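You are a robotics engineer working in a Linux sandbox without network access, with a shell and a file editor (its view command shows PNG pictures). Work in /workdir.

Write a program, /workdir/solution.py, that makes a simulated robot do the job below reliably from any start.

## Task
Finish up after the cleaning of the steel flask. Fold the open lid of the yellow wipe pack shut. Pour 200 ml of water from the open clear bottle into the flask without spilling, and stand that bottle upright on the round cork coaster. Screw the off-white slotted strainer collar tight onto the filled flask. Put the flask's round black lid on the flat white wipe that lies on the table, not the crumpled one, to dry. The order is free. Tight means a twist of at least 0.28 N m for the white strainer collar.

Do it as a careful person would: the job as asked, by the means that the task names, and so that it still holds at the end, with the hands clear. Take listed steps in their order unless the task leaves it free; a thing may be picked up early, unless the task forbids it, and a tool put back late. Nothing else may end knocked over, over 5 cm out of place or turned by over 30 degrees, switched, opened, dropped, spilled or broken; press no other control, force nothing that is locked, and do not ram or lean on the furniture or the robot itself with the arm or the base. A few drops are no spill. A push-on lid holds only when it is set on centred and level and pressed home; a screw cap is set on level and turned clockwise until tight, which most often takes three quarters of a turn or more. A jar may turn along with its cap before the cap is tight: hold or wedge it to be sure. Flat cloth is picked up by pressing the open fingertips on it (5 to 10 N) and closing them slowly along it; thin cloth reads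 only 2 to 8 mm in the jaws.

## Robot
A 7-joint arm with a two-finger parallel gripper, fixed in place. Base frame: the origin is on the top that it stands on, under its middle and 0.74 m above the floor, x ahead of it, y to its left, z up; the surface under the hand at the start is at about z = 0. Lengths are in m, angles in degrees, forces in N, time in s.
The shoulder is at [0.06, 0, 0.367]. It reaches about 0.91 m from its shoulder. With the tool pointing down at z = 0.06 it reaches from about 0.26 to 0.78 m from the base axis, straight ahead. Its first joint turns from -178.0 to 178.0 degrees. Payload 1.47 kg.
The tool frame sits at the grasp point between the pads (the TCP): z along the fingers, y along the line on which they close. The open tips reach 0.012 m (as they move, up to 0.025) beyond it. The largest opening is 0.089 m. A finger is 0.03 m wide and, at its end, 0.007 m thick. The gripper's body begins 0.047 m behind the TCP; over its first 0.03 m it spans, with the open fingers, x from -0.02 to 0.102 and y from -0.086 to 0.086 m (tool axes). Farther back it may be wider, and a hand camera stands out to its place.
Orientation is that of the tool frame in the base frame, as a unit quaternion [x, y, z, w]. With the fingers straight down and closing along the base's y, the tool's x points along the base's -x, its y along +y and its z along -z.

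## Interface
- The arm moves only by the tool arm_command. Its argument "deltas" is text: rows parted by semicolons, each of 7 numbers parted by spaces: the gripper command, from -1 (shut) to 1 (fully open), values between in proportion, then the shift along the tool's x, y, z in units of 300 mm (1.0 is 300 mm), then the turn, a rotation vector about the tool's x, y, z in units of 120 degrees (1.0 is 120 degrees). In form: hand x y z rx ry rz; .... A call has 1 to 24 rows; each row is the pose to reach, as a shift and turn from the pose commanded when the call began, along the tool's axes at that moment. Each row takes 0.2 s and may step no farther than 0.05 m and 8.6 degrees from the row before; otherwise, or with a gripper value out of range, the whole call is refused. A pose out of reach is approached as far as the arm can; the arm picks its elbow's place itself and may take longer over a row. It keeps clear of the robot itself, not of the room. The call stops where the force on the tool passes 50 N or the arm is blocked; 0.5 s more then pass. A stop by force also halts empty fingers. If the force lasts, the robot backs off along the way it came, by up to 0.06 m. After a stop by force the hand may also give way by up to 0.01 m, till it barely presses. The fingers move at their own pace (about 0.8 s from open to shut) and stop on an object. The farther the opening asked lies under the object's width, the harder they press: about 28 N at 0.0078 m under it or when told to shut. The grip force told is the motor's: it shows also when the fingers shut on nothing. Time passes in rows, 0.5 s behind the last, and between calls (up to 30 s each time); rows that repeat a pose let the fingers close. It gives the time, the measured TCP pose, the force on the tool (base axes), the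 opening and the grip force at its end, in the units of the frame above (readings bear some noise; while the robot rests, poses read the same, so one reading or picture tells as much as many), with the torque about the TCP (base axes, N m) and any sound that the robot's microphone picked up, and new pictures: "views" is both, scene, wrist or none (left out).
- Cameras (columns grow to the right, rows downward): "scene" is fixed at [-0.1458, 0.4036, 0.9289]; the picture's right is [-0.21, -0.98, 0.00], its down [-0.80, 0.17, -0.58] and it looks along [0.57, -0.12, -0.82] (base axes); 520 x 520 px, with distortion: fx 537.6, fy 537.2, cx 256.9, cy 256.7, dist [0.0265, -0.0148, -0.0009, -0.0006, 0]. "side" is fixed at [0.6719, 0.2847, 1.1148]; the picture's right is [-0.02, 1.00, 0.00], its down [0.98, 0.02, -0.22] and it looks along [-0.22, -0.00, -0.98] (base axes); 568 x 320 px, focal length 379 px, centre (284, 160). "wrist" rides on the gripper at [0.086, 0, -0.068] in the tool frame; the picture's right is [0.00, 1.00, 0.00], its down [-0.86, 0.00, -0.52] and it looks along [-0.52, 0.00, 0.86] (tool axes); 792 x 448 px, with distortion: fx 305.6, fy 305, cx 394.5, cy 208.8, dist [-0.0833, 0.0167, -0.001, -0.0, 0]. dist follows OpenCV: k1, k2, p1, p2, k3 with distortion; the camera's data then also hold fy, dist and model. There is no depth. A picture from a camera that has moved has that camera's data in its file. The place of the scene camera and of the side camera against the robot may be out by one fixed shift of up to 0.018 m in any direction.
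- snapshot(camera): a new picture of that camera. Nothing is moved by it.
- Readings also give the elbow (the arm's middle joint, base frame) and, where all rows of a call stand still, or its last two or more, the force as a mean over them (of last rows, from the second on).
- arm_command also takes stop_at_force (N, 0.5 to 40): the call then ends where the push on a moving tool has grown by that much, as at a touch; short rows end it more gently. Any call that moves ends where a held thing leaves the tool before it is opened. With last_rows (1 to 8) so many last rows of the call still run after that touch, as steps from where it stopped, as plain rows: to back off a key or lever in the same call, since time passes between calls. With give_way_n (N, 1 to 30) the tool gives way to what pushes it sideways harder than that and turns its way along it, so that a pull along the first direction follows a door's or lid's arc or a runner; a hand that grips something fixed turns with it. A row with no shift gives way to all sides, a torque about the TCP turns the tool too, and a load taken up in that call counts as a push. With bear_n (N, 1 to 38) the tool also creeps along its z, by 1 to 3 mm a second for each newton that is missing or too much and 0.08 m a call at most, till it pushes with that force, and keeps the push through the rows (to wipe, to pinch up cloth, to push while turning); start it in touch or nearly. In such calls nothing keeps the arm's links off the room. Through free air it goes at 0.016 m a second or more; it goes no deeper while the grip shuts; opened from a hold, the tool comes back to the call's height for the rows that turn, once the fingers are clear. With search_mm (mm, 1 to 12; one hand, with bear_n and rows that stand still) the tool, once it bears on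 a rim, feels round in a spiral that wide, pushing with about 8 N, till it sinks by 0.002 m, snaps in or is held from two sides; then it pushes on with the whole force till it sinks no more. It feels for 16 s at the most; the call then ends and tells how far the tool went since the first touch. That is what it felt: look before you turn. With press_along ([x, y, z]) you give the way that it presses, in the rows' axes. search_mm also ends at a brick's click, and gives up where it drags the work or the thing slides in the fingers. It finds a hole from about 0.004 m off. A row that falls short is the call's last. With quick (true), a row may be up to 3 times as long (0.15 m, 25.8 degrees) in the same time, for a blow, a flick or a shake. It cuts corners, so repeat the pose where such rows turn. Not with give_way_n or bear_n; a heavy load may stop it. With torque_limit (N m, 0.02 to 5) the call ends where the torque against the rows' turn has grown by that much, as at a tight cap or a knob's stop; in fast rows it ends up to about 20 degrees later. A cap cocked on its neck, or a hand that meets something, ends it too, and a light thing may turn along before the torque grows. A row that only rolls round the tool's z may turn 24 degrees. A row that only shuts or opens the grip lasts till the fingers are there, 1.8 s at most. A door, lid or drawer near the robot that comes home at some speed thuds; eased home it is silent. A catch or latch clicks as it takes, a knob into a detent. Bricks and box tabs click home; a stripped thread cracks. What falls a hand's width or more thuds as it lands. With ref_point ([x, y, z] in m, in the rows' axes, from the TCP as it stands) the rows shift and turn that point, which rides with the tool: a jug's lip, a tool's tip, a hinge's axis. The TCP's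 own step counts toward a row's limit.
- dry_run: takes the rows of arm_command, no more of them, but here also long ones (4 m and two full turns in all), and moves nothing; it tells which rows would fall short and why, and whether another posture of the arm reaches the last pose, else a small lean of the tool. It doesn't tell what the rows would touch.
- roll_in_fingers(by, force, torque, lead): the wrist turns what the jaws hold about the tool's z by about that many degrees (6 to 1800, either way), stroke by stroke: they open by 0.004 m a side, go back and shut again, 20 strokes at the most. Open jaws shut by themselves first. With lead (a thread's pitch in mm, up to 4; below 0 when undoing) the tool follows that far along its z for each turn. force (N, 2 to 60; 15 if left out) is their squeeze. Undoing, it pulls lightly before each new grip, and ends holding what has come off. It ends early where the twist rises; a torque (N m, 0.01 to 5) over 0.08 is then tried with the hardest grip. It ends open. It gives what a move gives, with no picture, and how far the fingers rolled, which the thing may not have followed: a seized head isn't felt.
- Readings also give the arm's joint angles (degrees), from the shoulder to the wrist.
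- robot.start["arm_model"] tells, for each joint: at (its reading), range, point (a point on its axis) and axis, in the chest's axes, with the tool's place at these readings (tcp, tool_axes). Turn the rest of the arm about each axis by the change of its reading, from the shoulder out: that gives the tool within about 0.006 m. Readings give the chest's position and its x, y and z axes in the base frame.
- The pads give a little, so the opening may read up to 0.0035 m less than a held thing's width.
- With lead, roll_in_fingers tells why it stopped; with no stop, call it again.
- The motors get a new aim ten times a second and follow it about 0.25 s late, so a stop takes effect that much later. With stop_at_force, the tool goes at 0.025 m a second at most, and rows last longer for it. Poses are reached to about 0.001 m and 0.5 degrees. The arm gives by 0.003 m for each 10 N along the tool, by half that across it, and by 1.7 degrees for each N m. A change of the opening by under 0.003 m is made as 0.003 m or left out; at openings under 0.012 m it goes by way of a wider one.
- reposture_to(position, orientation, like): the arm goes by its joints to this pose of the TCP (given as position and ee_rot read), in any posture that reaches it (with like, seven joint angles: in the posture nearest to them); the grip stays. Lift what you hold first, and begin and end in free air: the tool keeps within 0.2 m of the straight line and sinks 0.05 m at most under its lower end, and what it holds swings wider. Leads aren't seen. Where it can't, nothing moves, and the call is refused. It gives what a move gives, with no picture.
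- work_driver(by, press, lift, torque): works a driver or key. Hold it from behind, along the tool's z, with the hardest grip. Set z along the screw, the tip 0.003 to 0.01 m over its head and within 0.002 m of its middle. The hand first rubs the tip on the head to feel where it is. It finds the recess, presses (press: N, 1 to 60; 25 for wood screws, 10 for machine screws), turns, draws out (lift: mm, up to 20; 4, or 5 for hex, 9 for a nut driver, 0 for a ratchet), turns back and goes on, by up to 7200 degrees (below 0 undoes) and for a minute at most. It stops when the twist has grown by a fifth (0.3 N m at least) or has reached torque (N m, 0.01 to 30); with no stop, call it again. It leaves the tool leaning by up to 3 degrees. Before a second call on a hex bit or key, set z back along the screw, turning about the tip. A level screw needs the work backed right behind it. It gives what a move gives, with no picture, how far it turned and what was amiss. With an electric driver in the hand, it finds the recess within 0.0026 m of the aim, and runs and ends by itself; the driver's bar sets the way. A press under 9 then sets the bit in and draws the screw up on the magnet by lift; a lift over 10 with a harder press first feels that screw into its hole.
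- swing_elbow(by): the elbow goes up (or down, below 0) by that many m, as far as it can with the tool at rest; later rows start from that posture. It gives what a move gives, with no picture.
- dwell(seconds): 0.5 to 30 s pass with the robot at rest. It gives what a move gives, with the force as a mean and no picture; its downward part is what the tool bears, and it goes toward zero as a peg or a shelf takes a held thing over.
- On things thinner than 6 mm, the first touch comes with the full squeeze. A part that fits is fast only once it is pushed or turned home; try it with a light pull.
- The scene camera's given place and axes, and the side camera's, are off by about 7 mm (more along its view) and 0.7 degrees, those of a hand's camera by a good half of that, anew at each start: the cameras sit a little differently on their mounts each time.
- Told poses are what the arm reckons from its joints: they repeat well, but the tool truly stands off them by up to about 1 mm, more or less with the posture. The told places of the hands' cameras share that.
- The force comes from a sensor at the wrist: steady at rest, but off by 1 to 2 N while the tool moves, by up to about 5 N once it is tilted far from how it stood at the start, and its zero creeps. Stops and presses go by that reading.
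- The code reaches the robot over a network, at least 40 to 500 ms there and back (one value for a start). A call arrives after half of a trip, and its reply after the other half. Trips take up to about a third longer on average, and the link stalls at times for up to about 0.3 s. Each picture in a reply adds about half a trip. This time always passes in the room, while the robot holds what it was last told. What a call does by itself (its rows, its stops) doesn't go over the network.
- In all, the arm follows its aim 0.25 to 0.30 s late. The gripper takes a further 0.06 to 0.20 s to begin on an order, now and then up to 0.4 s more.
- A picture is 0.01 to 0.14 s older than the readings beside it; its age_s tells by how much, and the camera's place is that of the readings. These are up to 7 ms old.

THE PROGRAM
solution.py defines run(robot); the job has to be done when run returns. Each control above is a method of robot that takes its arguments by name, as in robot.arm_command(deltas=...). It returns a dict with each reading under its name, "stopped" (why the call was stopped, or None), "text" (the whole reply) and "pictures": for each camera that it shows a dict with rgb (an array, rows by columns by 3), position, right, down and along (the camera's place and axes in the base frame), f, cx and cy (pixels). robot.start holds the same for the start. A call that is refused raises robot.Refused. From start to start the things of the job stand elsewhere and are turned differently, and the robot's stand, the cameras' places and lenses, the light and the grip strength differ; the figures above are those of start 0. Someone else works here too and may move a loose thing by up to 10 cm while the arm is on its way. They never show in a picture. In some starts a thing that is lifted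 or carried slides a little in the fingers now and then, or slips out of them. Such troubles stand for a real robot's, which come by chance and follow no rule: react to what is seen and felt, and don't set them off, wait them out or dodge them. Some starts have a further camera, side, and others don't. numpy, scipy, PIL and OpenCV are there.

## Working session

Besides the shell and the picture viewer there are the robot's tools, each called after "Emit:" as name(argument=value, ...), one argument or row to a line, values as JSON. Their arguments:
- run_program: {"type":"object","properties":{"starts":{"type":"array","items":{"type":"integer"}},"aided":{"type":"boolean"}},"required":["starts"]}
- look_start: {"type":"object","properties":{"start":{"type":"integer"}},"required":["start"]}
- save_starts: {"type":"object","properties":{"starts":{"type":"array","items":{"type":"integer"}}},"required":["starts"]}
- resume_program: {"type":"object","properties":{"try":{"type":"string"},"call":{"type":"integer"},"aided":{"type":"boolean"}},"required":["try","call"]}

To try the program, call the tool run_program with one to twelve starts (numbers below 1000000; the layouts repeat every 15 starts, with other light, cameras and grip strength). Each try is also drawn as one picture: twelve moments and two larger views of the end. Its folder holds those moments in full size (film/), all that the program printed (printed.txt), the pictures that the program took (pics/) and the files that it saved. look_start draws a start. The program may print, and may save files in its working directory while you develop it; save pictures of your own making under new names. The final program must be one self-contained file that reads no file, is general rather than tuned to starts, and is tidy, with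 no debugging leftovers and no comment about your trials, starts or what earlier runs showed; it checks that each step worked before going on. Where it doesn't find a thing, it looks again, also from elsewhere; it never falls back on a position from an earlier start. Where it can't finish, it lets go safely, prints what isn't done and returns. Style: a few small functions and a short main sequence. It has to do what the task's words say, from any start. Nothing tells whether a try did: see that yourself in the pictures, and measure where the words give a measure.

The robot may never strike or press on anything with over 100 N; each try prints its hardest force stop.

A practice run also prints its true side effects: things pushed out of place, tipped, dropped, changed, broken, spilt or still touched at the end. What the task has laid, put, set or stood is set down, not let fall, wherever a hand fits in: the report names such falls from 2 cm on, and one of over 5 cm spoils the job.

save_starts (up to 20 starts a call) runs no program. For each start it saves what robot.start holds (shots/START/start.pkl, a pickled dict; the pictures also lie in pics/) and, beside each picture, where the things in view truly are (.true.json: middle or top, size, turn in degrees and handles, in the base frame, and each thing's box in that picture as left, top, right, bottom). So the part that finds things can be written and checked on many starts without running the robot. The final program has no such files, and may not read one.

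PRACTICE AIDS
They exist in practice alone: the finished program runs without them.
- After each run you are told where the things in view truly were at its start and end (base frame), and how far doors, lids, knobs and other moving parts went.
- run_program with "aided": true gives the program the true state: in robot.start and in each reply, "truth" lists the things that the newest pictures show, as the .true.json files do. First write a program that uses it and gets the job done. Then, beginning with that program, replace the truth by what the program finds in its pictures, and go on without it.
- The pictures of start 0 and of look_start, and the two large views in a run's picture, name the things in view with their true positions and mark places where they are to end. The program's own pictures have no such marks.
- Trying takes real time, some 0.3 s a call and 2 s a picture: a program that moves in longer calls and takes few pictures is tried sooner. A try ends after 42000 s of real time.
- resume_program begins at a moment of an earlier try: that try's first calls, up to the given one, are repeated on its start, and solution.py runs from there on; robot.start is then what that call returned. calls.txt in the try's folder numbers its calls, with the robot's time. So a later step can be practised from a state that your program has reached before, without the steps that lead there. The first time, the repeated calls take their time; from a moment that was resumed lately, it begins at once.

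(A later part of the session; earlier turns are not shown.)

```bash
cd /workdir && cat p7_job.py
```

```text
from p6_moves import *
# ---------------------------------------------------------------- looking


def look_round(arm, world, turn=0.0):
    """Views of the things from all sides, with the whole round turned about the robot by turn."""
    reach = np.hypot(*world.middle[:2])
    middle, views = spin(Z, turn)[:3, :3] @ world.middle * np.clip(reach, 0.52, 0.62) / reach, []
    for lookout in LOOKOUTS:
        with suppress(Trouble):
            arm.go(arm.begin(world, looking(arm, world, middle, *lookout))["look"])
            views.append(arm.view())
    if len(views) < 3:
        raise Trouble("the arm can't get to where it sees the table")
    return views


def take_bearings(arm, world):
    """Learn how the hand's camera sits, how high the table is and where on it the things are."""
    views = look_round(arm, world)
    arm.mount = camera_mount(views)
    for view in views:
        view.pose = view.told @ arm.mount
    world.top, world.at, world.seen = table_height(views, world.middle, world.top), {}, set()
    seek_all(world, views)


def survey(arm, world):
    """Find everything anew, from other places too if something is missing."""
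    world.seen = set()
    for turn in (0.0, 22.0, -22.0):
        seek_all(world, look_round(arm, world, turn))
        if world.seen >= {"pack", "bottle", "coaster", "lid", "wipe", world.flask()} and world.seen & {"collar", "closed flask"}:
            break


def confirm(view, world, name):
    """The small shift from where a thing was thought to be to where a close view shows it."""
    if name == "pack":
        pose, score = find_pack([view], world[name], 0.008, [0.0])
    else:
        pose, score = find_round([view], name, world[name], 0.008, 0.0008)
    if score < STILL_THERE:
        raise Trouble(f"the {name} is not where it was")
    return shift(*(pose - world[name])[:3, 3])


def look_in_hand(arm, name, hold):
    """How a thing that was taken as hold now sits in the tool's frame, and the view of what lies past it."""
    view = arm.view()
    pose, score = find_held(view, name, arm.pose @ hold)
    if score < WELL_HELD:
        raise Trouble(f"the {name} has slid too far in the fingers")
    return np.linalg.inv(arm.pose) @ pose, view.hide(apply(pose, skin(name)))


# ---------------------------------------------------------------- taking and setting down

def reach_for(arm, world, plans, name):
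    """Begin the best plan, and come down to its goal as corrected by a close look; gives the plan and the correction."""
    plan = arm.begin(world, plans)
    arm.go(plan["over"], plan["before"])
    fix = confirm(arm.view(), world, name)
    arm.go(fix @ plan["goal"], stop_at_force=8)
    return plan, fix


def take(arm, grasp, height):
    """Shut the fingers on a thing and lift it off."""
    arm.grip(0.0)
    if abs(arm.width - grasp.width) > 0.007:
        raise Trouble(f"the fingers missed the {grasp.thing}")
    arm.held_width = arm.width
    arm.go(shift(z=height) @ arm.pose, pace=0.4)


def touch_down(arm, pose):
    """Lower the hand toward pose and a little beyond till it feels something; tells whether it did."""
    for _ in range(4):
        before = arm.pose[2, 3]
        arm.move(shift(z=-0.015) @ pose, pace=0.12, stop_at_force=3)
        if arm.reply["stopped"] and (arm.pose[2, 3] < pose[2, 3] + 0.005 or arm.pose[2, 3] > before - 0.001):
            return True
    return False


def set_down(arm, pose):
    if not touch_down(arm, pose):
        raise Trouble("felt nothing to set the thing on")
    arm.grip(FULL_OPEN)


def let_go(arm, world):
    """After trouble: take what is still held back the way it came, set it down, and draw the hand clear."""
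    with suppress(Trouble):
        if arm.trail and 0 < arm.held_width < arm.width + 0.006:
            for pose in arm.trail[:0:-1]:
                arm.move(pose)
            touch_down(arm, arm.trail[0])
    arm.grip(FULL_OPEN)
    if arm.pose[2, 3] < world.top + 0.3:
        arm.move(arm.pose @ shift(z=-0.05), stop_at_force=15)
        with suppress(Trouble):
            plan = leaving(Plans(arm.model, world, np.tile(arm.q, (TRIES, 1))), back=0.0).best()
            arm.go(plan["clear"], plan["up"])


def carry(arm, world, grasp, spots, onto=None, put=set_down):
    """Carry a thing to the first of the spots that the arm reaches well; onto is the round thing that is there."""
    plans = cheapest(lambda option: carrying(arm, world, grasp, *option, onto), product(spots, grasp.pitches))
    plan, _ = reach_for(arm, world, plans, grasp.thing)
    take(arm, grasp, 0.03)
    arm.go(plan["lifted"], plan["via"], plan["peek"])
    down = plan["down"]
    if grasp is COLLAR:
        hold, view = look_in_hand(arm, "collar", plan["hold"])
        down = confirm(view, world, onto) @ down @ plan["hold"] @ np.linalg.inv(hold)
    elif onto:
        down = confirm(arm.view().hide(apply(arm.pose @ plan["hold"], skin(grasp.thing))), world, onto) @ down
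    arm.go(shift(z=plan["rise"]) @ down, shift(z=0.025) @ down)
    put(arm, down)
    world.note(grasp.thing, shift(*plan["spot"]))
    arm.go(arm.pose @ shift(z=-0.06), plan["clear"], plan["up"])


class Press:
    """Lowers the tool onto something and presses, giving way so that the push neither drags nor tips it."""

    def __init__(self, arm, depth):
        self.arm = arm
        self.zero_force, self.zero_torque = arm.rest(1.0), arm.torque
        if not touch_down(arm, shift(z=-depth) @ arm.pose):
            raise Trouble("felt nothing to press on")

    def errors(self, load):
        """The push that is too much, the sideways force and the tipping torque."""
        force, torque = self.arm.force - self.zero_force, self.arm.torque - self.zero_torque
        return force[2] - load, force * (X + Y), torque * (X + Y)

    def step(self, load, turn=0.0, **options):
        """One step toward a load, with a turn about the tool's axis; gives the twist."""
        arm, (excess, sideways, tipping) = self.arm, self.errors(load)
        rise = np.clip(excess * 0.0007, -0.008, 0.008)
        goal = spin(tipping, 0.9) @ arm.pose @ spin(Z, turn)
        goal[:3, 3] = arm.pose[:3, 3] + 0.00016 * sideways + rise * (Z + 0.25 * spin(Z, bearing(arm.pose[:3, 3]))[:3, 0])
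        rows = max(2, int(np.ceil(abs(turn) / 8)))
        arm.send([between(arm.pose, goal, min(1, row / rows)) for row in range(1, rows + 3)], **options)
        return arm.torque[2] - self.zero_torque[2]

    def settle(self, load):
        for _ in range(10):
            if any(np.linalg.norm(error) > limit for error, limit in zip(self.errors(load), (2.0, 2.5, 0.3))):
                self.step(load)

    def lift(self):
        self.settle(0.0)
        self.arm.move(shift(z=0.012) @ self.arm.pose, pace=0.5)


# ---------------------------------------------------------------- the steps of the job

def fold_flap(arm, world):
    """Push the flap over with the shut fingertips, and press harder and harder till its catch clicks."""
    plan, fix = reach_for(arm, world, folding(arm, world), "pack")
    path = [fix @ tip @ plan["hand"] for tip in fingertip_path(world["pack"], world.flap)]
    arm.grip(0.0)
    arm.sounds = ""
    arm.go(*path, pace=0.5)
    press = Press(arm, 0.012)
    for load in range(8, 45, 4):
        if "click" not in arm.sounds and arm.pose[2, 3] > path[-1][2, 3] - 0.023:
            press.step(load)
    if "click" in arm.sounds:
        world.flap = 0
    press.lift()
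    arm.go(arm.pose @ shift(z=-0.03))
    arm.grip(FULL_OPEN)
    arm.go(plan["clear"], plan["up"])


def weigh(arm):
    """Grams of the bottle between the open fingers. Each move shifts the sensor's zero, so many readings are averaged."""
    def reading():
        arm.send([shift(z=0.002) @ arm.pose, arm.pose])
        return arm.rest(0.5)[2]

    def readings(count):
        return np.mean([reading() for _ in range(count)])

    standing, empty, weights = arm.pose, [readings(3)], []
    for _ in range(3):
        take(arm, BY_BODY, 0.012)
        weights.append(readings(6))
        set_down(arm, standing)
        arm.go(standing)
        empty.append(readings(3))
    weights = (np.convolve(empty, [0.5, 0.5], "valid") - weights) * 102
    return np.mean(weights[np.abs(weights - np.median(weights)) < 25])


def tip_bottle(arm, world, plan, weight, left):
    """Pour into the flask in one even stream till the bottle is down to the weight left, and put it back."""
    def pose(tilt):
        return pouring_pose(flask, plan["way"], plan["twist"], tilt) @ np.linalg.inv(hold)

    standing, flask, hold = arm.pose, world["flask"], plan["hold"]
    first, last = np.interp([weight + 40, left], *np.transpose(WEIGHT_LEFT_AT_TILT))
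    take(arm, BY_BODY, 0.03)
    arm.go(plan["lifted"], pose(0), pose(45))
    hold, view = look_in_hand(arm, "bottle", hold)
    flask = confirm(view, world, "flask") @ flask
    arm.go(pose(55), pose(min(first, 70)), pose(first))
    hold, _ = look_in_hand(arm, "bottle", hold)
    arm.go(pose(first))
    arm.follow([pose(tilt) for tilt in np.linspace(first, last, int((last - first) / 0.4) + 2)[1:]])
    arm.rest(6.0)
    down = standing @ plan["hold"] @ np.linalg.inv(hold)
    arm.go(*[pose(tilt) for tilt in (80, 70, 55, 45, 0) if tilt < last], plan["lifted"], shift(z=0.03) @ down)
    set_down(arm, down)
    arm.go(standing)


def pour(arm, world):
    """Weigh the bottle, pour, and weigh again; top up if the flask got too little."""
    plans = cheapest(lambda pitch: pouring(arm, world, pitch), BY_BODY.pitches)
    plan, _ = reach_for(arm, world, plans, "bottle")
    weight, excess = weigh(arm), 0.0
    world.full_weight = world.full_weight or weight
    for _ in range(3):
        if world.full_weight - weight < DOSE - 12:
            left = world.full_weight - DOSE - excess
            tip_bottle(arm, world, plan, weight - excess, left)
            weight = weigh(arm)
            excess = weight - left
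    world.poured = world.full_weight - weight
    arm.go(arm.pose @ shift(z=-0.06), plan["clear"], plan["up"])


def bottle_to_coaster(arm, world):
    carry(arm, world, BY_NECK, [world["coaster"][:3, 3] + COASTER_HEIGHT * Z], "coaster")


def lid_to_wipe(arm, world):
    carry(arm, world, LID, drawn_in(np.tile(world["wipe"], (3, 1, 1)), np.array([0.0, 0.008, 0.016]))[:, :3, 3])


def fetched_flask(arm, world):
    """Bring the flask nearer if the hand can't work on it from above; tells whether that was needed."""
    place = world[world.flask()][:3, 3]
    if reached_from_above(arm.model, place[None], 0.01)[0]:
        return False
    world.flask_home = place if world.flask_home is None else world.flask_home
    carry(arm, world, FLASK._replace(thing=world.flask()), nearer_spots(arm.model, world))
    return True


def return_flask(arm, world):
    carry(arm, world, FLASK._replace(thing=world.flask()), [world.flask_home])


def feel_onto_neck(arm, pose):
    """Let go of the collar only where it has sunk over the flask's neck, and not on the rim."""
    across = np.cross(pose[:3, 1], Z)
    for aside in (0.0, 0.0025, -0.0025, 0.005, -0.005):
        arm.go(shift(*aside * across + 0.018 * Z) @ pose)
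        if touch_down(arm, shift(*aside * across) @ pose) and arm.pose[2, 3] < pose[2, 3] + 0.005:
            return arm.grip(FULL_OPEN)
    raise Trouble("the collar does not go onto the neck")


def seat_collar(arm, world):
    if world.poured < DOSE / 2:
        raise Trouble("the flask is not filled")
    if not fetched_flask(arm, world):
        carry(arm, world, COLLAR, [world["flask"][:3, 3] + COLLAR_SEAT * Z], "flask", feel_onto_neck)
        world.note("closed flask", world["flask"])


def roll_wrist(arm, angle):
    """Roll the tool till the last joint stands at about this angle."""
    by = angle - np.degrees(arm.q[6])
    arm.send([arm.pose @ spin(Z, turn) for turn in np.linspace(0, by, int(abs(by) / 20) + 2)[1:]])


def run_down(arm):
    """One stroke of the wrist with the palm lightly on the collar; tells whether the collar came to a stop."""
    roll_wrist(arm, -150)
    press, snug = Press(arm, 0.015), False
    press.settle(18.0)
    while not snug and np.degrees(arm.q[6]) < 130:
        snug = press.step(18.0, 24.0, torque_limit=0.1) > 0.13 or arm.reply["stopped"]
    press.lift()
    return snug


def tighten(arm):
    """Turn on in small steps under a hard press, which keeps the flask from turning; gives the twist that held."""
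    roll_wrist(arm, 0)
    press, twists, held = Press(arm, 0.015), [0.0, 0.0], 0.0
    while len(twists) < 24 and held < TIGHT + 0.05:
        press.settle(42.0)
        twists.append(press.step(42.0, 2.0))
        held = max(held, np.mean(twists[-3:]))
    press.lift()
    return held


def screw_collar(arm, world):
    if not fetched_flask(arm, world):
        plan, _ = reach_for(arm, world, screwing(arm, world), "closed flask")
        any(run_down(arm) for _ in range(4))
        world.twist = tighten(arm)
        arm.go(plan["before"], plan["over"], plan["high"])


# ---------------------------------------------------------------- the job

def apart(world, name, point):
    return np.linalg.norm(world[name][:2, 3] - point[:2])


# What is to be done, how that is done, and how it is seen to be done.
STEPS = (
    ("fold the wipe pack's lid shut", fold_flap, lambda world: world.flap == 0),
    ("pour 200 ml into the flask", pour, lambda world: world.poured >= DOSE - 12),
    ("stand the bottle on the coaster", bottle_to_coaster, lambda world: apart(world, "bottle", world["coaster"][:3, 3]) < 0.013),
    ("put the black lid on the flat wipe", lid_to_wipe, lambda world: apart(world, "lid", world["wipe"][:3, 3]) < 0.025),
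    ("set the collar on the flask", seat_collar, lambda world: "closed flask" in world.seen),
    ("screw the collar tight", screw_collar, lambda world: world.twist >= TIGHT),
    ("put the flask back", return_flask,
     lambda world: world.flask_home is None or apart(world, world.flask(), world.flask_home) < 0.04),
)


def steps_left(world):
    def is_done(check):
        with suppress(Trouble):
            return check(world)

    return [(what, do) for what, do, check in STEPS if not is_done(check)]


def run(robot):
    arm, tried = Arm(robot), []
    world = World(arm.pose[2, 3] - 0.42)
    world.middle = first_guess(View(robot.start["pictures"]["scene"]), world.top)
    try:
        for _ in range(2):
            take_bearings(arm, world)
        survey(arm, world)
        while todo := [step for step in steps_left(world) if tried.count(step) < 5]:
            what, do = todo[0]
            tried.append(todo[0])
            try:
                do(arm, world)
            except Trouble as trouble:
                print(f"Trouble ({what}): {trouble}")
                let_go(arm, world)
            survey(arm, world)
    except Trouble as trouble:
        print(f"Stopped: {trouble}")
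    for what, _ in steps_left(world):
        print(f"Not done: {what}")
```

```bash
cd /workdir && cat p4_see.py p5_find.py
```

```text
from p3_arm import *
# ---------------------------------------------------------------- pictures

EYE = shift(0.086, 0, -0.068) @ spin(Y, -31.14) @ spin(Z, 90.0)
# Straight pieces of an open finger's outline, in the tool frame.
FINGER_EDGES = np.array([[(0.015, 0.0526, -0.011), (0.015, 0.0526, -0.026)], [(0.015, 0.0482, 0.0098), (0.015, 0.0518, 0.0098)],
                         [(-0.007, 0.0444, 0.0104), (0.009, 0.0444, 0.0104)], [(-0.0148, 0.0444, -0.021), (-0.0148, 0.0444, 0.003)]])


class View:
    """One picture, with its lens, its camera's pose (x right, y down, z along) and where the sight is clear."""

    def __init__(self, picture, mount=np.eye(4)):
        self.rgb = picture["rgb"]
        self.told = shift(*picture["position"])
        self.told[:3, :3] = Rotation.from_matrix(np.transpose([picture[axis] for axis in ("right", "down", "along")])).as_matrix()
        self.pose = self.told @ mount
        self.focal = np.array([picture["f"], picture.get("fy", picture["f"])])
        self.middle = np.array([picture["cx"], picture["cy"]])
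        self.dist = np.array(picture.get("dist", np.zeros(5)), float)
        self.clear = np.ones(self.rgb.shape[:2], np.float32)

    def pixels(self, points, camera=None):
        local = apply(np.linalg.inv(self.pose if camera is None else camera), points)
        x, y = np.moveaxis(np.clip(local[..., :2] / np.maximum(local[..., 2:], 1e-3), -2, 2), -1, 0)
        k1, k2, p1, p2, k3 = self.dist
        r = x * x + y * y
        bend = 1 + r * (k1 + r * (k2 + r * k3))
        return self.middle + self.focal * np.stack([x * bend + 2 * p1 * x * y + p2 * (r + 2 * x * x),
                                                    y * bend + 2 * p2 * x * y + p1 * (r + 2 * y * y)], -1)

    def rays(self, pixels):
        """Unit directions through pixels, in the camera's frame."""
        flat = cv2.undistortPointsIter((pixels[:, None] - self.middle) / self.focal, np.eye(3), self.dist, None, None,
                                       (cv2.TERM_CRITERIA_COUNT, 20, 0))[:, 0]
        rays = np.hstack([flat, np.ones((len(flat), 1))])
        return rays / np.linalg.norm(rays, axis=1, keepdims=True)

    def sample(self, points):
        """The colours at a grid of points, and where they are in sight."""
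        pixels = self.pixels(points).astype(np.float32)
        colours = cv2.remap(self.rgb, pixels, None, cv2.INTER_CUBIC, borderMode=cv2.BORDER_REPLICATE)
        return colours, cv2.remap(self.clear, pixels, None, cv2.INTER_NEAREST)

    def hide(self, points):
        cv2.fillConvexPoly(self.clear, cv2.convexHull(self.pixels(points).astype(np.int32)), 0)
        return self

    def hide_hand(self, width):
        cuts = [(0.01, finger_tip(width) + 0.004), (0.022, -0.03), (0.055, -0.052)]
        for side in (-1, 1):
            for pair in (cuts[:2], cuts[1:]):
                corners = [(x, side * (width / 2 + y), z) for out, z in pair for x in (-0.019, 0.019) for y in (-0.004, out)]
                self.hide(apply(self.told @ np.linalg.inv(EYE), np.array(corners)))
        self.clear[-45:] = 0
        return self


def is_table(colours):
    red, green, blue = np.moveaxis(colours.astype(float) + 4, -1, 0)
    return (red > 1.55 * green) & (red > 1.6 * blue)


def is_yellow(colours):
    red, green, blue = np.moveaxis(colours.astype(float) + 4, -1, 0)
    return (1.85 * green > red + blue + 10) & (red > 0.95 * green)


def is_pale(colours):
    return (colours.min(-1) > 85) & (colours.min(-1) > 0.7 * colours.max(-1))


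def is_plain_white(colours):
    grey = colours.min(-1).astype(np.float32)
    even = ndimage.minimum_filter(grey, 3) > 0.88 * ndimage.maximum_filter(grey, 3)
    return is_pale(colours) & even


def largest(mask):
    labels, _ = ndimage.label(mask)
    return mask & (labels == np.bincount(labels[mask], minlength=1).argmax())


def grid(frame, half, cell):
    """A square of points in the x-y plane of a frame."""
    steps = np.arange(-round(half / cell), round(half / cell) + 1) * cell
    x, y = np.meshgrid(steps, steps, indexing="ij")
    return apply(frame, np.stack([x, y, 0 * x], -1))


# ---------------------------------------------------------------- how the hand's camera truly sits

def matches(views):
    """Spots seen in two views, as rows of both views' numbers and both rays."""
    spots = []
    for view in views:
        keys, looks = cv2.SIFT_create(1500, contrastThreshold=0.012, enable_precise_upscale=True).detectAndCompute(
            cv2.cvtColor(view.rgb, cv2.COLOR_RGB2GRAY), view.clear.astype(np.uint8))
        spots.append((view.rays(np.array([key.pt for key in keys])), looks))
    return np.array([(i, j, *spots[i][0][best.queryIdx], *spots[j][0][best.trainIdx])
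                     for i, j in combinations(range(len(views)), 2)
                     for best, second in cv2.BFMatcher().knnMatch(spots[i][1], spots[j][1], k=2)
                     if best.distance < 0.75 * second.distance])


def ray_misses(views, pairs, mount):
    """By what angle the two rays of each pair miss each other."""
    first, second = (np.array([view.told for view in views]) @ mount)[pairs[:, :2].T.astype(int)]
    a, b = np.einsum("nij,nj->ni", first[:, :3, :3], pairs[:, 2:5]), np.einsum("nij,nj->ni", second[:, :3, :3], pairs[:, 5:])
    base = second[:, :3, 3] - first[:, :3, 3]
    lever = np.hypot(np.linalg.norm(np.cross(base, a), axis=1), np.linalg.norm(np.cross(base, b), axis=1))
    return (base * np.cross(a, b)).sum(1) / (lever + 0.01)


def finger_outline(views):
    """Points on the fingers' edges, the edges' normals in the picture, and the pixels at which they are seen."""
    ends = np.concatenate([FINGER_EDGES, FINGER_EDGES[:, ::-1] * (1, -1, 1)])
    points = np.linspace(ends[:, 0], ends[:, 1], 8, axis=1).reshape(-1, 3)
    along = np.diff(views[0].pixels(ends, EYE), axis=1)[:, 0]
    normals = np.repeat(along[:, ::-1] * (1, -1) / np.linalg.norm(along, axis=1, keepdims=True), 8, 0)
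    grey = cv2.GaussianBlur(np.mean([np.sqrt(view.rgb.max(2), dtype=np.float32) for view in views], 0), (0, 0), 0.8)

    def contrast(pixels):
        outer, inner = (cv2.remap(grey, np.float32(pixels + side * normals), None, cv2.INTER_CUBIC) for side in (1, -1))
        return np.maximum(outer - inner, 0)

    rough = views[0].pixels(points + np.mgrid[-12:12:0.8, -12:12:0.8, -14:14].reshape(3, -1, 1).T.swapaxes(0, 1) / 1000, EYE)
    fine = rough[np.sqrt(contrast(rough)).sum(1).argmax()] + np.linspace(-3, 3, 61)[:, None, None] * normals
    return points, normals, fine[contrast(fine).argmax(0), np.arange(len(points))]


def camera_mount(views):
    """The camera's true pose relative to the told one, from the fingers' outline and spots seen in several views."""
    pairs, (points, normals, pixels) = matches(views), finger_outline(views)
    pairs = pairs[np.abs(ray_misses(views, pairs, np.eye(4))) < 0.025]
    mount_of = lambda x: shift(*x[:3] * 0.004) @ spin(x[3:], 0.4)

    def errors(x):
        off_edge = ((views[0].pixels(points, EYE @ mount_of(x)) - pixels) * normals).sum(1)
        return np.concatenate([off_edge / 0.3, ray_misses(views, pairs, mount_of(x)) / 0.002, x])

    return mount_of(least_squares(errors, least_squares(errors, np.zeros(6), loss="soft_l1").x, loss="cauchy").x)


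def table_height(views, middle, highest):
    """The height of the plane in which the views agree best on the table's grain and on flat things' outlines."""
    def agreement(height, cell):
        points, grains, weights = grid(shift(*middle[:2], height), 0.3, cell), [], []
        for view in views:
            colours, seen = view.sample(points)
            table = cv2.GaussianBlur(np.float32(is_table(colours)), (0, 0), 1.2)
            grey = np.log(colours[..., 0] + np.float32(10))
            grains.append(np.tanh(30 * (cv2.GaussianBlur(grey, (0, 0), 0.8) - cv2.GaussianBlur(grey, (0, 0), 3))) * seen * table)
        return (np.sum(grains, 0) ** 2).sum() / np.sum(np.square(grains)) - 1

    heights = np.arange(highest - 0.45, highest + 0.03, 0.008)
    for cell, span in ((0.005, 0.01), (0.0025, 0.003), (0.0015, 0.0)):
        best = heights[np.argmax([agreement(height, cell) for height in heights])]
        heights = best + np.linspace(-span, span, 11)
    return best - 0.0015
from p4_see import *
# ---------------------------------------------------------------- finding things

# The circles that each round thing shows, as {height: radii}, in the order in which the things are sought.
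CIRCLES = {
    "closed flask": {0.237: (0.0295,), 0.22: (0.0322,)},
    "flask": {0.213: (0.0212, 0.0242), 0.19: (0.0325,)},
    "capped bottle": {0.167: (0.017,)},
    "bottle": {0.179: (0.0158, 0.018), 0.13: (0.0345,)},
    "cup": {0.052: (0.0375, 0.0398)},
    "coaster": {0.005: (0.0502,)},
    "collar": {0.037: (0.0295,), 0.02: (0.0322,)},
    "lid": {0.024: (0.0355,)},
}
# The rings that shape a held thing's outline, as (height, radius); the first two are the edges of its rim.
PROFILES = {
    "bottle": ((0.179, 0.016), (0.179, 0.018), (0.141, 0.0298), (0.135, 0.0316), (0.128, 0.0336), (0.121, 0.0347), (0.11, 0.0347),
               (0.012, 0.034), (0.004, 0.033), (0.0, 0.0315)),
    "collar": ((0.037, 0.027), (0.037, 0.0287), (0.02, 0.0315), (0.002, 0.0318)),
}
COLOURS = {
    "closed flask": lambda red, green, blue: (green > 0.68 * red) & (red > 75),
    "capped bottle": lambda red, green, blue: blue > red,
    "coaster": lambda red, green, blue: (green > 0.55 * red) & (blue < 0.8 * green),
    "collar": lambda red, green, blue: (green > 0.68 * red) & (red > 75),
    "lid": lambda red, green, blue: (green > 0.68 * red) & (red < 150),
}
SURE, STILL_THERE, WELL_HELD = 0.36, 0.2, 0.28
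# How far a held thing may well have moved: outward, across the pads, upward, and in degrees about the line between them.
LIKELY_SLIDE = np.array([0.008, 0.0015, 0.007, 4.0])


def overlay(views, frame, half, cell):
    """The views laid over each other in a plane: summed edge directions, summed colours, and how many see each cell."""
    points, edges, colours, count = grid(frame, half, cell), 0, 0, 0
    for view in views:
        colour, seen = view.sample(points)
        blur = np.clip(0.7 * np.linalg.norm(view.pose[:3, 3] - frame[:3, 3]) / view.focal[0] / cell, 0.7, 2.0)
        smooth = cv2.GaussianBlur(np.sqrt(colour, dtype=np.float32), (0, 0), blur)
        slope = np.gradient(smooth, axis=0) + 1j * np.gradient(smooth, axis=1)
        strength = np.linalg.norm(slope, axis=-1) + 1e-6
        edges = edges + (slope ** 2).sum(-1) / (strength * (strength + 0.25 / blur)) * seen
        colours, count = colours + colour * seen[..., None], count + seen
    return edges, colours, count


def outline_score(layer, cell, radii, core=(0.0, 0.0), turn=0.0):
    """For each cell, how well edges follow outlines at these distances round a point, or a turned rectangle, there."""
    edges, _, count = layer
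    reach, turning = int((max(radii) + np.hypot(*core)) / cell) + 3, np.exp(1j * np.radians(turn))
    offset = (np.arange(-reach, reach + 1)[:, None] + 1j * np.arange(-reach, reach + 1)) * cell / turning
    beyond = offset - np.clip(offset.real, -core[0], core[0]) - 1j * np.clip(offset.imag, -core[1], core[1])
    weight = sum(np.exp(-((np.abs(beyond) - radius) / cell) ** 2 / 0.7) for radius in radii)
    weight /= weight.sum()
    agreed = fftconvolve(edges, weight * np.exp(-2j * np.angle(beyond * turning)), "same").real
    return agreed / (fftconvolve(count, weight, "same") + 0.15)


def peak(score, frame, cell):
    """The frame moved to a map's highest point, finer than a cell, and the score there."""
    best = np.array(np.unravel_index(score[1:-1, 1:-1].argmax(), np.array(score.shape) - 2)) + 1
    (_, up, _), (left, top, right), (_, down, _) = score[best[0] - 1:best[0] + 2, best[1] - 1:best[1] + 2]
    fine = np.array([down - up, right - left]) / (2 * (2 * top - np.array([down + up, right + left])) + 1e-9)
    return frame @ shift(*(best + np.clip(fine, -1, 1) - np.array(score.shape) // 2) * cell), top


def find_round(views, name, foot, reach, cell, allowed=lambda points: True):
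    """The likeliest pose of a round thing within reach of foot, and its score."""
    half, scores = reach + 0.055, []
    for height, radii in CIRCLES[name].items():
        layer = overlay(views, foot @ shift(z=height), half, cell)
        if not scores:
            colours, count = (cv2.GaussianBlur(part, (0, 0), 0.4 * radii[0] / cell) for part in layer[1:])
        scores.append(outline_score(layer, cell, radii))
    points = grid(foot, half, cell)
    fits = (np.linalg.norm(points - foot[:3, 3], axis=-1) < reach) & allowed(points)
    if name in COLOURS and len(views) > 2:
        fits &= COLOURS[name](*np.moveaxis(colours, -1, 0) / (count + 1e-6))
    return peak(np.mean(scores, 0) * fits, foot, cell)


def outline_of(view, name, pose):
    """Points on a round thing's silhouette and rim, in its own frame, and the normals of those lines in the picture."""
    rings = apply(spin(Z, np.arange(0, 360, 5.0)), np.array([(radius, 0, height) for height, radius in PROFILES[name]]))
    pixels = view.pixels(apply(pose, rings))
    normals = (np.roll(pixels, 1, 0) - np.roll(pixels, -1, 0))[..., ::-1] * (1, -1)
    shown = np.zeros(rings.shape[:2], bool)
    shown[:, :2] = shown.flat[cv2.convexHull(np.float32(pixels.reshape(-1, 2)), returnPoints=False)] = True
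    return rings[shown], normals[shown] / np.linalg.norm(normals[shown], axis=1, keepdims=True)


def find_held(view, name, pose):
    """The pose of a thing that may have slid and swung between the pads, and its score; ever finer random search."""
    def posed(slides):
        grasp_point = shift(z=0.6 * PROFILES[name][0][0])
        return pose @ grasp_point @ shift(*slides[:, :3].T) @ spin(Y, slides[:, 3]) @ np.linalg.inv(grasp_point)

    slides, spread = np.zeros((1, 4)), LIKELY_SLIDE
    for blur in (3.0, 2.5, 2.0, 1.5, 1.2, 1.0, 1.0, 1.0):
        points, normals = outline_of(view, name, posed(slides[:1])[0])
        slides = np.vstack([slides, np.resize(slides, (4000, 4)) + spread * RNG.normal(size=(4000, 4))])
        pixels, smooth = view.pixels(apply(posed(slides), points)), cv2.GaussianBlur(np.sqrt(view.rgb, dtype=np.float32), (0, 0), blur)
        inner, outer = (cv2.remap(smooth, np.float32(pixels + side * normals), None, cv2.INTER_LINEAR,
                                  borderMode=cv2.BORDER_REPLICATE) for side in (blur, -blur))
        contrast = np.linalg.norm(inner - outer, axis=-1)
        scores = (contrast / (contrast + 2.0)).mean(1) - 0.02 * np.linalg.norm(slides / LIKELY_SLIDE, axis=1)
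        slides, spread = slides[np.argsort(-scores)[:int(12 * blur)]], spread * 0.6
    return posed(slides[:1])[0], scores.max()


def find_pack(views, near, reach, turns):
    """The pose of the wipe pack, from its outline and the outline of the plate on top, and its score."""
    cell, half = 0.0015, reach + 0.13
    body, plate = (overlay(views, near @ shift(z=height), half, cell) for height in (0.02, HINGE_HEIGHT))
    within = np.linalg.norm(grid(np.eye(4), half, cell), axis=-1) < reach
    found = []
    for turn in turns:
        score = (outline_score(body, cell, [0.008], (0.0525, 0.0985), turn) + outline_score(plate, cell, [0.012], (0.017, 0.0375), turn)
                 + outline_score(plate, cell, [0.008], (0.008, 0.0175), turn)) / 3
        pose, score = peak(score * within, near, cell)
        found.append((pose @ spin(Z, turn), score))
    return max(found, key=lambda each: each[1])


def flap_pose(pack, angle):
    """A frame on the flap's hinge, with x along the flap when that is open by angle."""
    return pack @ shift(-HINGE_BACK, 0, HINGE_HEIGHT) @ spin(Y, -angle)


def find_flap(views, packs):
    """Of the pack's possible poses the one with x the way in which its flap shuts, and how far that is open."""
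    def score(pose, angle):
        layer = overlay(views, flap_pose(pose, angle) @ shift(0.028), 0.055, 0.001)
        return outline_score(layer, 0.001, [0.012], (0.016, 0.0355))[53:58, 53:58].max()

    return max(product(packs, range(70, 155, 5)), key=lambda each: score(*each))


def share_seen(views, points, test):
    """At each point, the share of the views that see it in which its colour passes a test."""
    samples = [view.sample(points) for view in views]
    return sum(test(colours) * seen for colours, seen in samples) / np.maximum(1, sum(seen for _, seen in samples))


def hull(mask):
    corners = cv2.convexHull(np.argwhere(mask)[:, ::-1].astype(np.int32))
    return cv2.fillConvexPoly(np.zeros(mask.shape, np.uint8), corners, 1) > 0


def seek_pack(world, views):
    yellow = cv2.GaussianBlur(share_seen(views, world.cells(0.03), is_yellow) * (world.to_rim > 0), (0, 0), 14)
    near = shift(*world.cells()[np.unravel_index(yellow.argmax(), MAP_SIZE)])
    pack, score = find_pack(views, find_pack(views, near, 0.09, np.arange(0, 180, 3.0))[0], 0.006, np.arange(-2, 2.1, 0.5))
    if score > SURE:
        packs = [each for each in (pack, pack @ spin(Z, 180.0)) if each[:3, 0] @ world.at.get("pack", each)[:3, 0] > 0]
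        pack, world.flap = (packs[0], 0) if world.flap == 0 else find_flap(views, packs)
        world.note("pack", pack)


def seek_round(world, views, name):
    """Look for a round thing where it was thought to be, and then all over the table."""
    def allowed(points):
        free = world.lookup(world.to_rim, points) > 0
        for other in world.seen & set(CIRCLES):
            if {name, other} != {"bottle", "coaster"}:
                free &= np.linalg.norm((points - world.at[other][:3, 3])[..., :2], axis=-1) > 0.05
        return free

    for near, reach in [(world.at.get(name), 0.012), (shift(*0.9 * world.middle[:2], world.top), 0.65)]:
        if near is not None:
            pose, score = find_round(views, name, near, reach, 0.002, allowed)
            if score > SURE:
                return world.note(name, find_round(views, name, pose, 0.005, 0.0007)[0])


def seek_wipe(world, views):
    """The flat wipe is what shows pale all round the black lid, or else the widest plain white patch on the table."""
    cells = world.cells(0.001)
    if "lid" in world.seen:
        ring = world.around("lid", 0.06) & ~world.around("lid", 0.04)
        pale = cells[ring & (share_seen(views, cells, is_pale) > 0.5)]
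        if len(pale) > 0.25 * ring.sum() and np.linalg.norm(pale.mean(0) - world["lid"][:3, 3]) < 0.022:
            return world.note("wipe", shift(*pale.mean(0)))
    white = cv2.medianBlur(share_seen(views, cells, is_plain_white), 5) > 0.55
    depth = ndimage.distance_transform_edt(white & (world.to_rim > 0) & (world.from_base > 0.22)) * CELL
    if depth.max() > 0.043:
        patches, _ = ndimage.label(depth > 0.016)
        core = patches == patches.flat[depth.argmax()]
        world.note("wipe", shift(*cells[core].mean(0)))
        world.wipe = ndimage.distance_transform_edt(~core) * CELL < 0.04


def seek_table(world, views):
    table = hull(largest(ndimage.binary_opening(share_seen(views, world.cells(), is_table) > 0.6, iterations=3)))
    world.to_rim = ndimage.distance_transform_edt(table) * CELL
    open_air = table | (world.from_base < 0.3) | ("wipe" in world.at and world.around("wipe", 0.13))
    world.to_edge = ndimage.distance_transform_edt(hull(open_air)) * CELL


def seek_clutter(world, views):
    """Whatever else hides the table is taken for something low that lies there."""
    clutter = ndimage.binary_opening((world.to_rim > 0) & (share_seen(views, world.cells(), is_table) == 0)) & ~world.wipe
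    for name in world.seen & set(CIRCLES):
        clutter &= ~world.around(name, 0.065 if name == "coaster" else 0.05)
    if "pack" in world.seen:
        clutter &= (np.abs(apply(np.linalg.inv(world.at["pack"]), world.cells())[..., :2]) > (0.075, 0.122)).any(-1)
    world.clutter_height, world.to_clutter = 0.035, ndimage.distance_transform_edt(~clutter) * CELL


def seek_all(world, views):
    """Find the table's top and the things on it that are not seen yet; what is found no longer counts as hiding the rest."""
    seek_table(world, views)
    if "pack" not in world.seen:
        seek_pack(world, views)
    for name in CIRCLES:
        if name not in world.seen and world.may_show(name):
            seek_round(world, views, name)
        if name in world.seen and name not in ("coaster", "lid"):
            for view in views:
                view.hide(apply(world.at[name], skin(name)))
    seek_table(world, views)
    if "wipe" not in world.seen:
        seek_wipe(world, views)
    seek_clutter(world, views)
    if len(world.seen) > 2:
        world.middle = np.mean([world.at[name][:3, 3] for name in world.seen], 0)


def first_guess(scene, top):
    """Roughly where the things are: between the middle of the scene camera's picture and the yellow on the table."""
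    yellow, table = (cv2.GaussianBlur(np.float32(test(scene.rgb)), (0, 0), size) for test, size in ((is_yellow, 10), (is_table, 35)))
    pixel = (cv2.minMaxLoc(yellow * table)[3] + scene.middle) / 2
    ray = scene.pose[:3, :3] @ scene.rays(pixel[None])[0]
    return scene.pose[:3, 3] + ray * (top - scene.pose[2, 3]) / ray[2]
```

```bash
cd /workdir; cat t_plan.py liq.py devtools.py
```

```text
from devtools import *
from p6_moves import *
import sys,time,types,os
M=pickle.load(open('v/maps.pkl','rb'))
def world(s):
    W=layout(s); W.flap=115; p0,table,cl=M[W.top]; cells=W.cells(); src=apply(p0@np.linalg.inv(W.at['pack']),cells)
    W.table=W.lookup(table,src); W.to_clutter=ndimage.distance_transform_edt(~W.lookup(cl,src))*CELL; W.clutter_height=.035
    W.to_rim=ndimage.distance_transform_edt(W.table)*CELL
    W.to_edge=ndimage.distance_transform_edt(hull(W.table|(np.hypot(cells[...,0],cells[...,1])<.3)))*CELL+float(os.environ.get('EDGE',0))
    return W
def tryit(tag,f,options):
    t=time.time(); out=[]; best=None
    for o in options:
        try:
            P=f(o); b=P.best(); out.append(f'{o if np.isscalar(o) else ""}:{len(P)}c{b["cost"]:.1f}')
            if best is None or b['cost']<best['cost']: best=b
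            if b['cost']<3: break
        except Trouble as e:
            import traceback; fr=[x for x in traceback.extract_tb(e.__traceback__) if 'p6_' in x.filename][-1]
            out.append(f'{o if np.isscalar(o) else ""}:F{fr.lineno}')
    print(tag,*out,f'{time.time()-t:.0f}s',end=' | ',flush=True); return best
def check(W,a):
    tryit('fold',lambda o:folding(a,W),[0]); W.flap=0
    tryit('pour',lambda p:pouring(a,W,p),BY_BODY.pitches)
    tryit('coaster',lambda p:carrying(a,W,BY_NECK,W['coaster'][:3,3]+.006*Z,p,'coaster'),BY_NECK.pitches); W.at['bottle']=W['coaster']
    tryit('lid',lambda p:carrying(a,W,LID,W['wipe'][:3,3],p,None),LID.pitches); W.at['lid']=W['wipe']
    if not reached_from_above(a.model,W['flask'][None,:3,3],.01)[0]:
        b=tryit('MOVE',lambda o:carrying(a,W,FLASK,o[0],o[1],None),product(nearer_spots(a.model,W),FLASK.pitches))
        if b: old=W['flask']; W.at['flask']=shift(*(b['down']@b['hold'])[:3,3]); print((W['flask']-old)[:2,3].round(2),end=' ')
    tryit('collar',lambda p:carrying(a,W,COLLAR,W['flask'][:3,3]+.202*Z,p,'flask'),COLLAR.pitches)
    W.at['closed flask']=W.at.pop('flask'); W.at.pop('collar'); W.seen.add('closed flask')
    tryit('screw',lambda o:screwing(a,W),[0])
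    print()
if __name__=='__main__':
  for s in map(int,sys.argv[1:]):
    W=world(s); a=types.SimpleNamespace(model=Model(pickle.load(open(f'shots/{s}/start.pkl','rb')))); print(s,end=': '); check(W,a)
import numpy as np
PZ=[0.002,0.13,0.145,0.157,0.179]; PR=[0.0325,0.0325,0.028,0.016,0.016]
def vol_below(tilt,head=0,PZ=PZ,PR=PR):
    z=np.linspace(PZ[0],PZ[-1],400); r=np.interp(z,PZ,PR); t=np.radians(tilt)
    # water where x >= lip - (H-z)/tan(t) - head/sin t
    d=np.clip((PR[-1]-(PZ[-1]-z)/np.tan(t)-head/np.sin(t))/r,-1,1)
    return (r*r*(np.arccos(d)-d*np.sqrt(1-d*d))).sum()*(z[1]-z[0])*1e6
if __name__=='__main__':
    for t in range(50,102,4): print(t,round(vol_below(t)),round(vol_below(t,.002)))
from p3_arm import *
import json, pickle
NAMES={'steel flask':'flask','water bottle':'bottle','frosted bottle':'capped bottle','white strainer collar':'collar','black flask lid':'lid','steel cup':'cup','coaster':'coaster','folded wipe':'wipe'}
def layout(s):
    """true world of a layout from the saved truth (fixed things follow the pack)"""
    from truth import truth
    T=truth(s%15); w=World(T["steel flask"]["foot_top_z"][0])
    L=T['wipe pack lid']; ax=np.array(L['axis']); u=np.array([-ax[1],ax[0]]); u/=np.linalg.norm(u)
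    yaw=np.degrees(np.arctan2(u[1],u[0])); c=np.array(L['pivot'][:2])+0.028*u
    w.at['pack']=shift(c[0],c[1],w.top)@spin(Z,yaw)
    p0=shift(0.582+0.028*.9207,0.485-0.028*.3903,0)@spin(Z,-22.97)
    w.rel=w.at['pack']@np.linalg.inv(p0)
    for n,p in (('collar',(0.467,0.269)),('cup',(0.363,0.394)),('capped bottle',(0.428,0.123))):
        w.at[n]=shift(*(w.rel@(*p,0,1))[:3])
    for k,n in NAMES.items():
        if k in T: w.at[n]=shift(*T[k]['centre'][:2],w.top)
    w.seen=set(w.at); return w
def brief(r,tag=''):
    print(tag,'t',r['t'],'p',r['position'],'F',r.get('mean force',r['contact_force']),'T',r['wrist_torque'],'w',r['width'],'ff',r['finger_force'],{k:v for k,v in r.items() if k not in ('t','position','mean force','contact_force','wrist_torque','width','finger_force','joint angles','elbow','text','truth','pictures','ee_rot','chest position','chest axes','stops so far',"joints allow a turn about the tool's z of") and v is not None},flush=True)
def tr(r,*names):
    for t in r.get('truth',[]):
        if any(n in t['name'] for n in names): print('   ',{k:v for k,v in t.items() if k not in('box','size')})
def get(r,name):
    for t in r.get('truth',[]):
        if t['name']==name: return t
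    return {}
def yaw(pose): return np.degrees(np.arctan2(pose[1,1],pose[0,1]))
def resume(robot,s):
    import os
    here=os.getcwd(); os.chdir('/workdir'); W=layout(s); os.chdir(here)
    if 'arm_model' not in robot.start: robot.start['arm_model']=pickle.load(open(f'/workdir/shots/{s%15}/start.pkl','rb'))['arm_model']
    return Arm(robot),W
```

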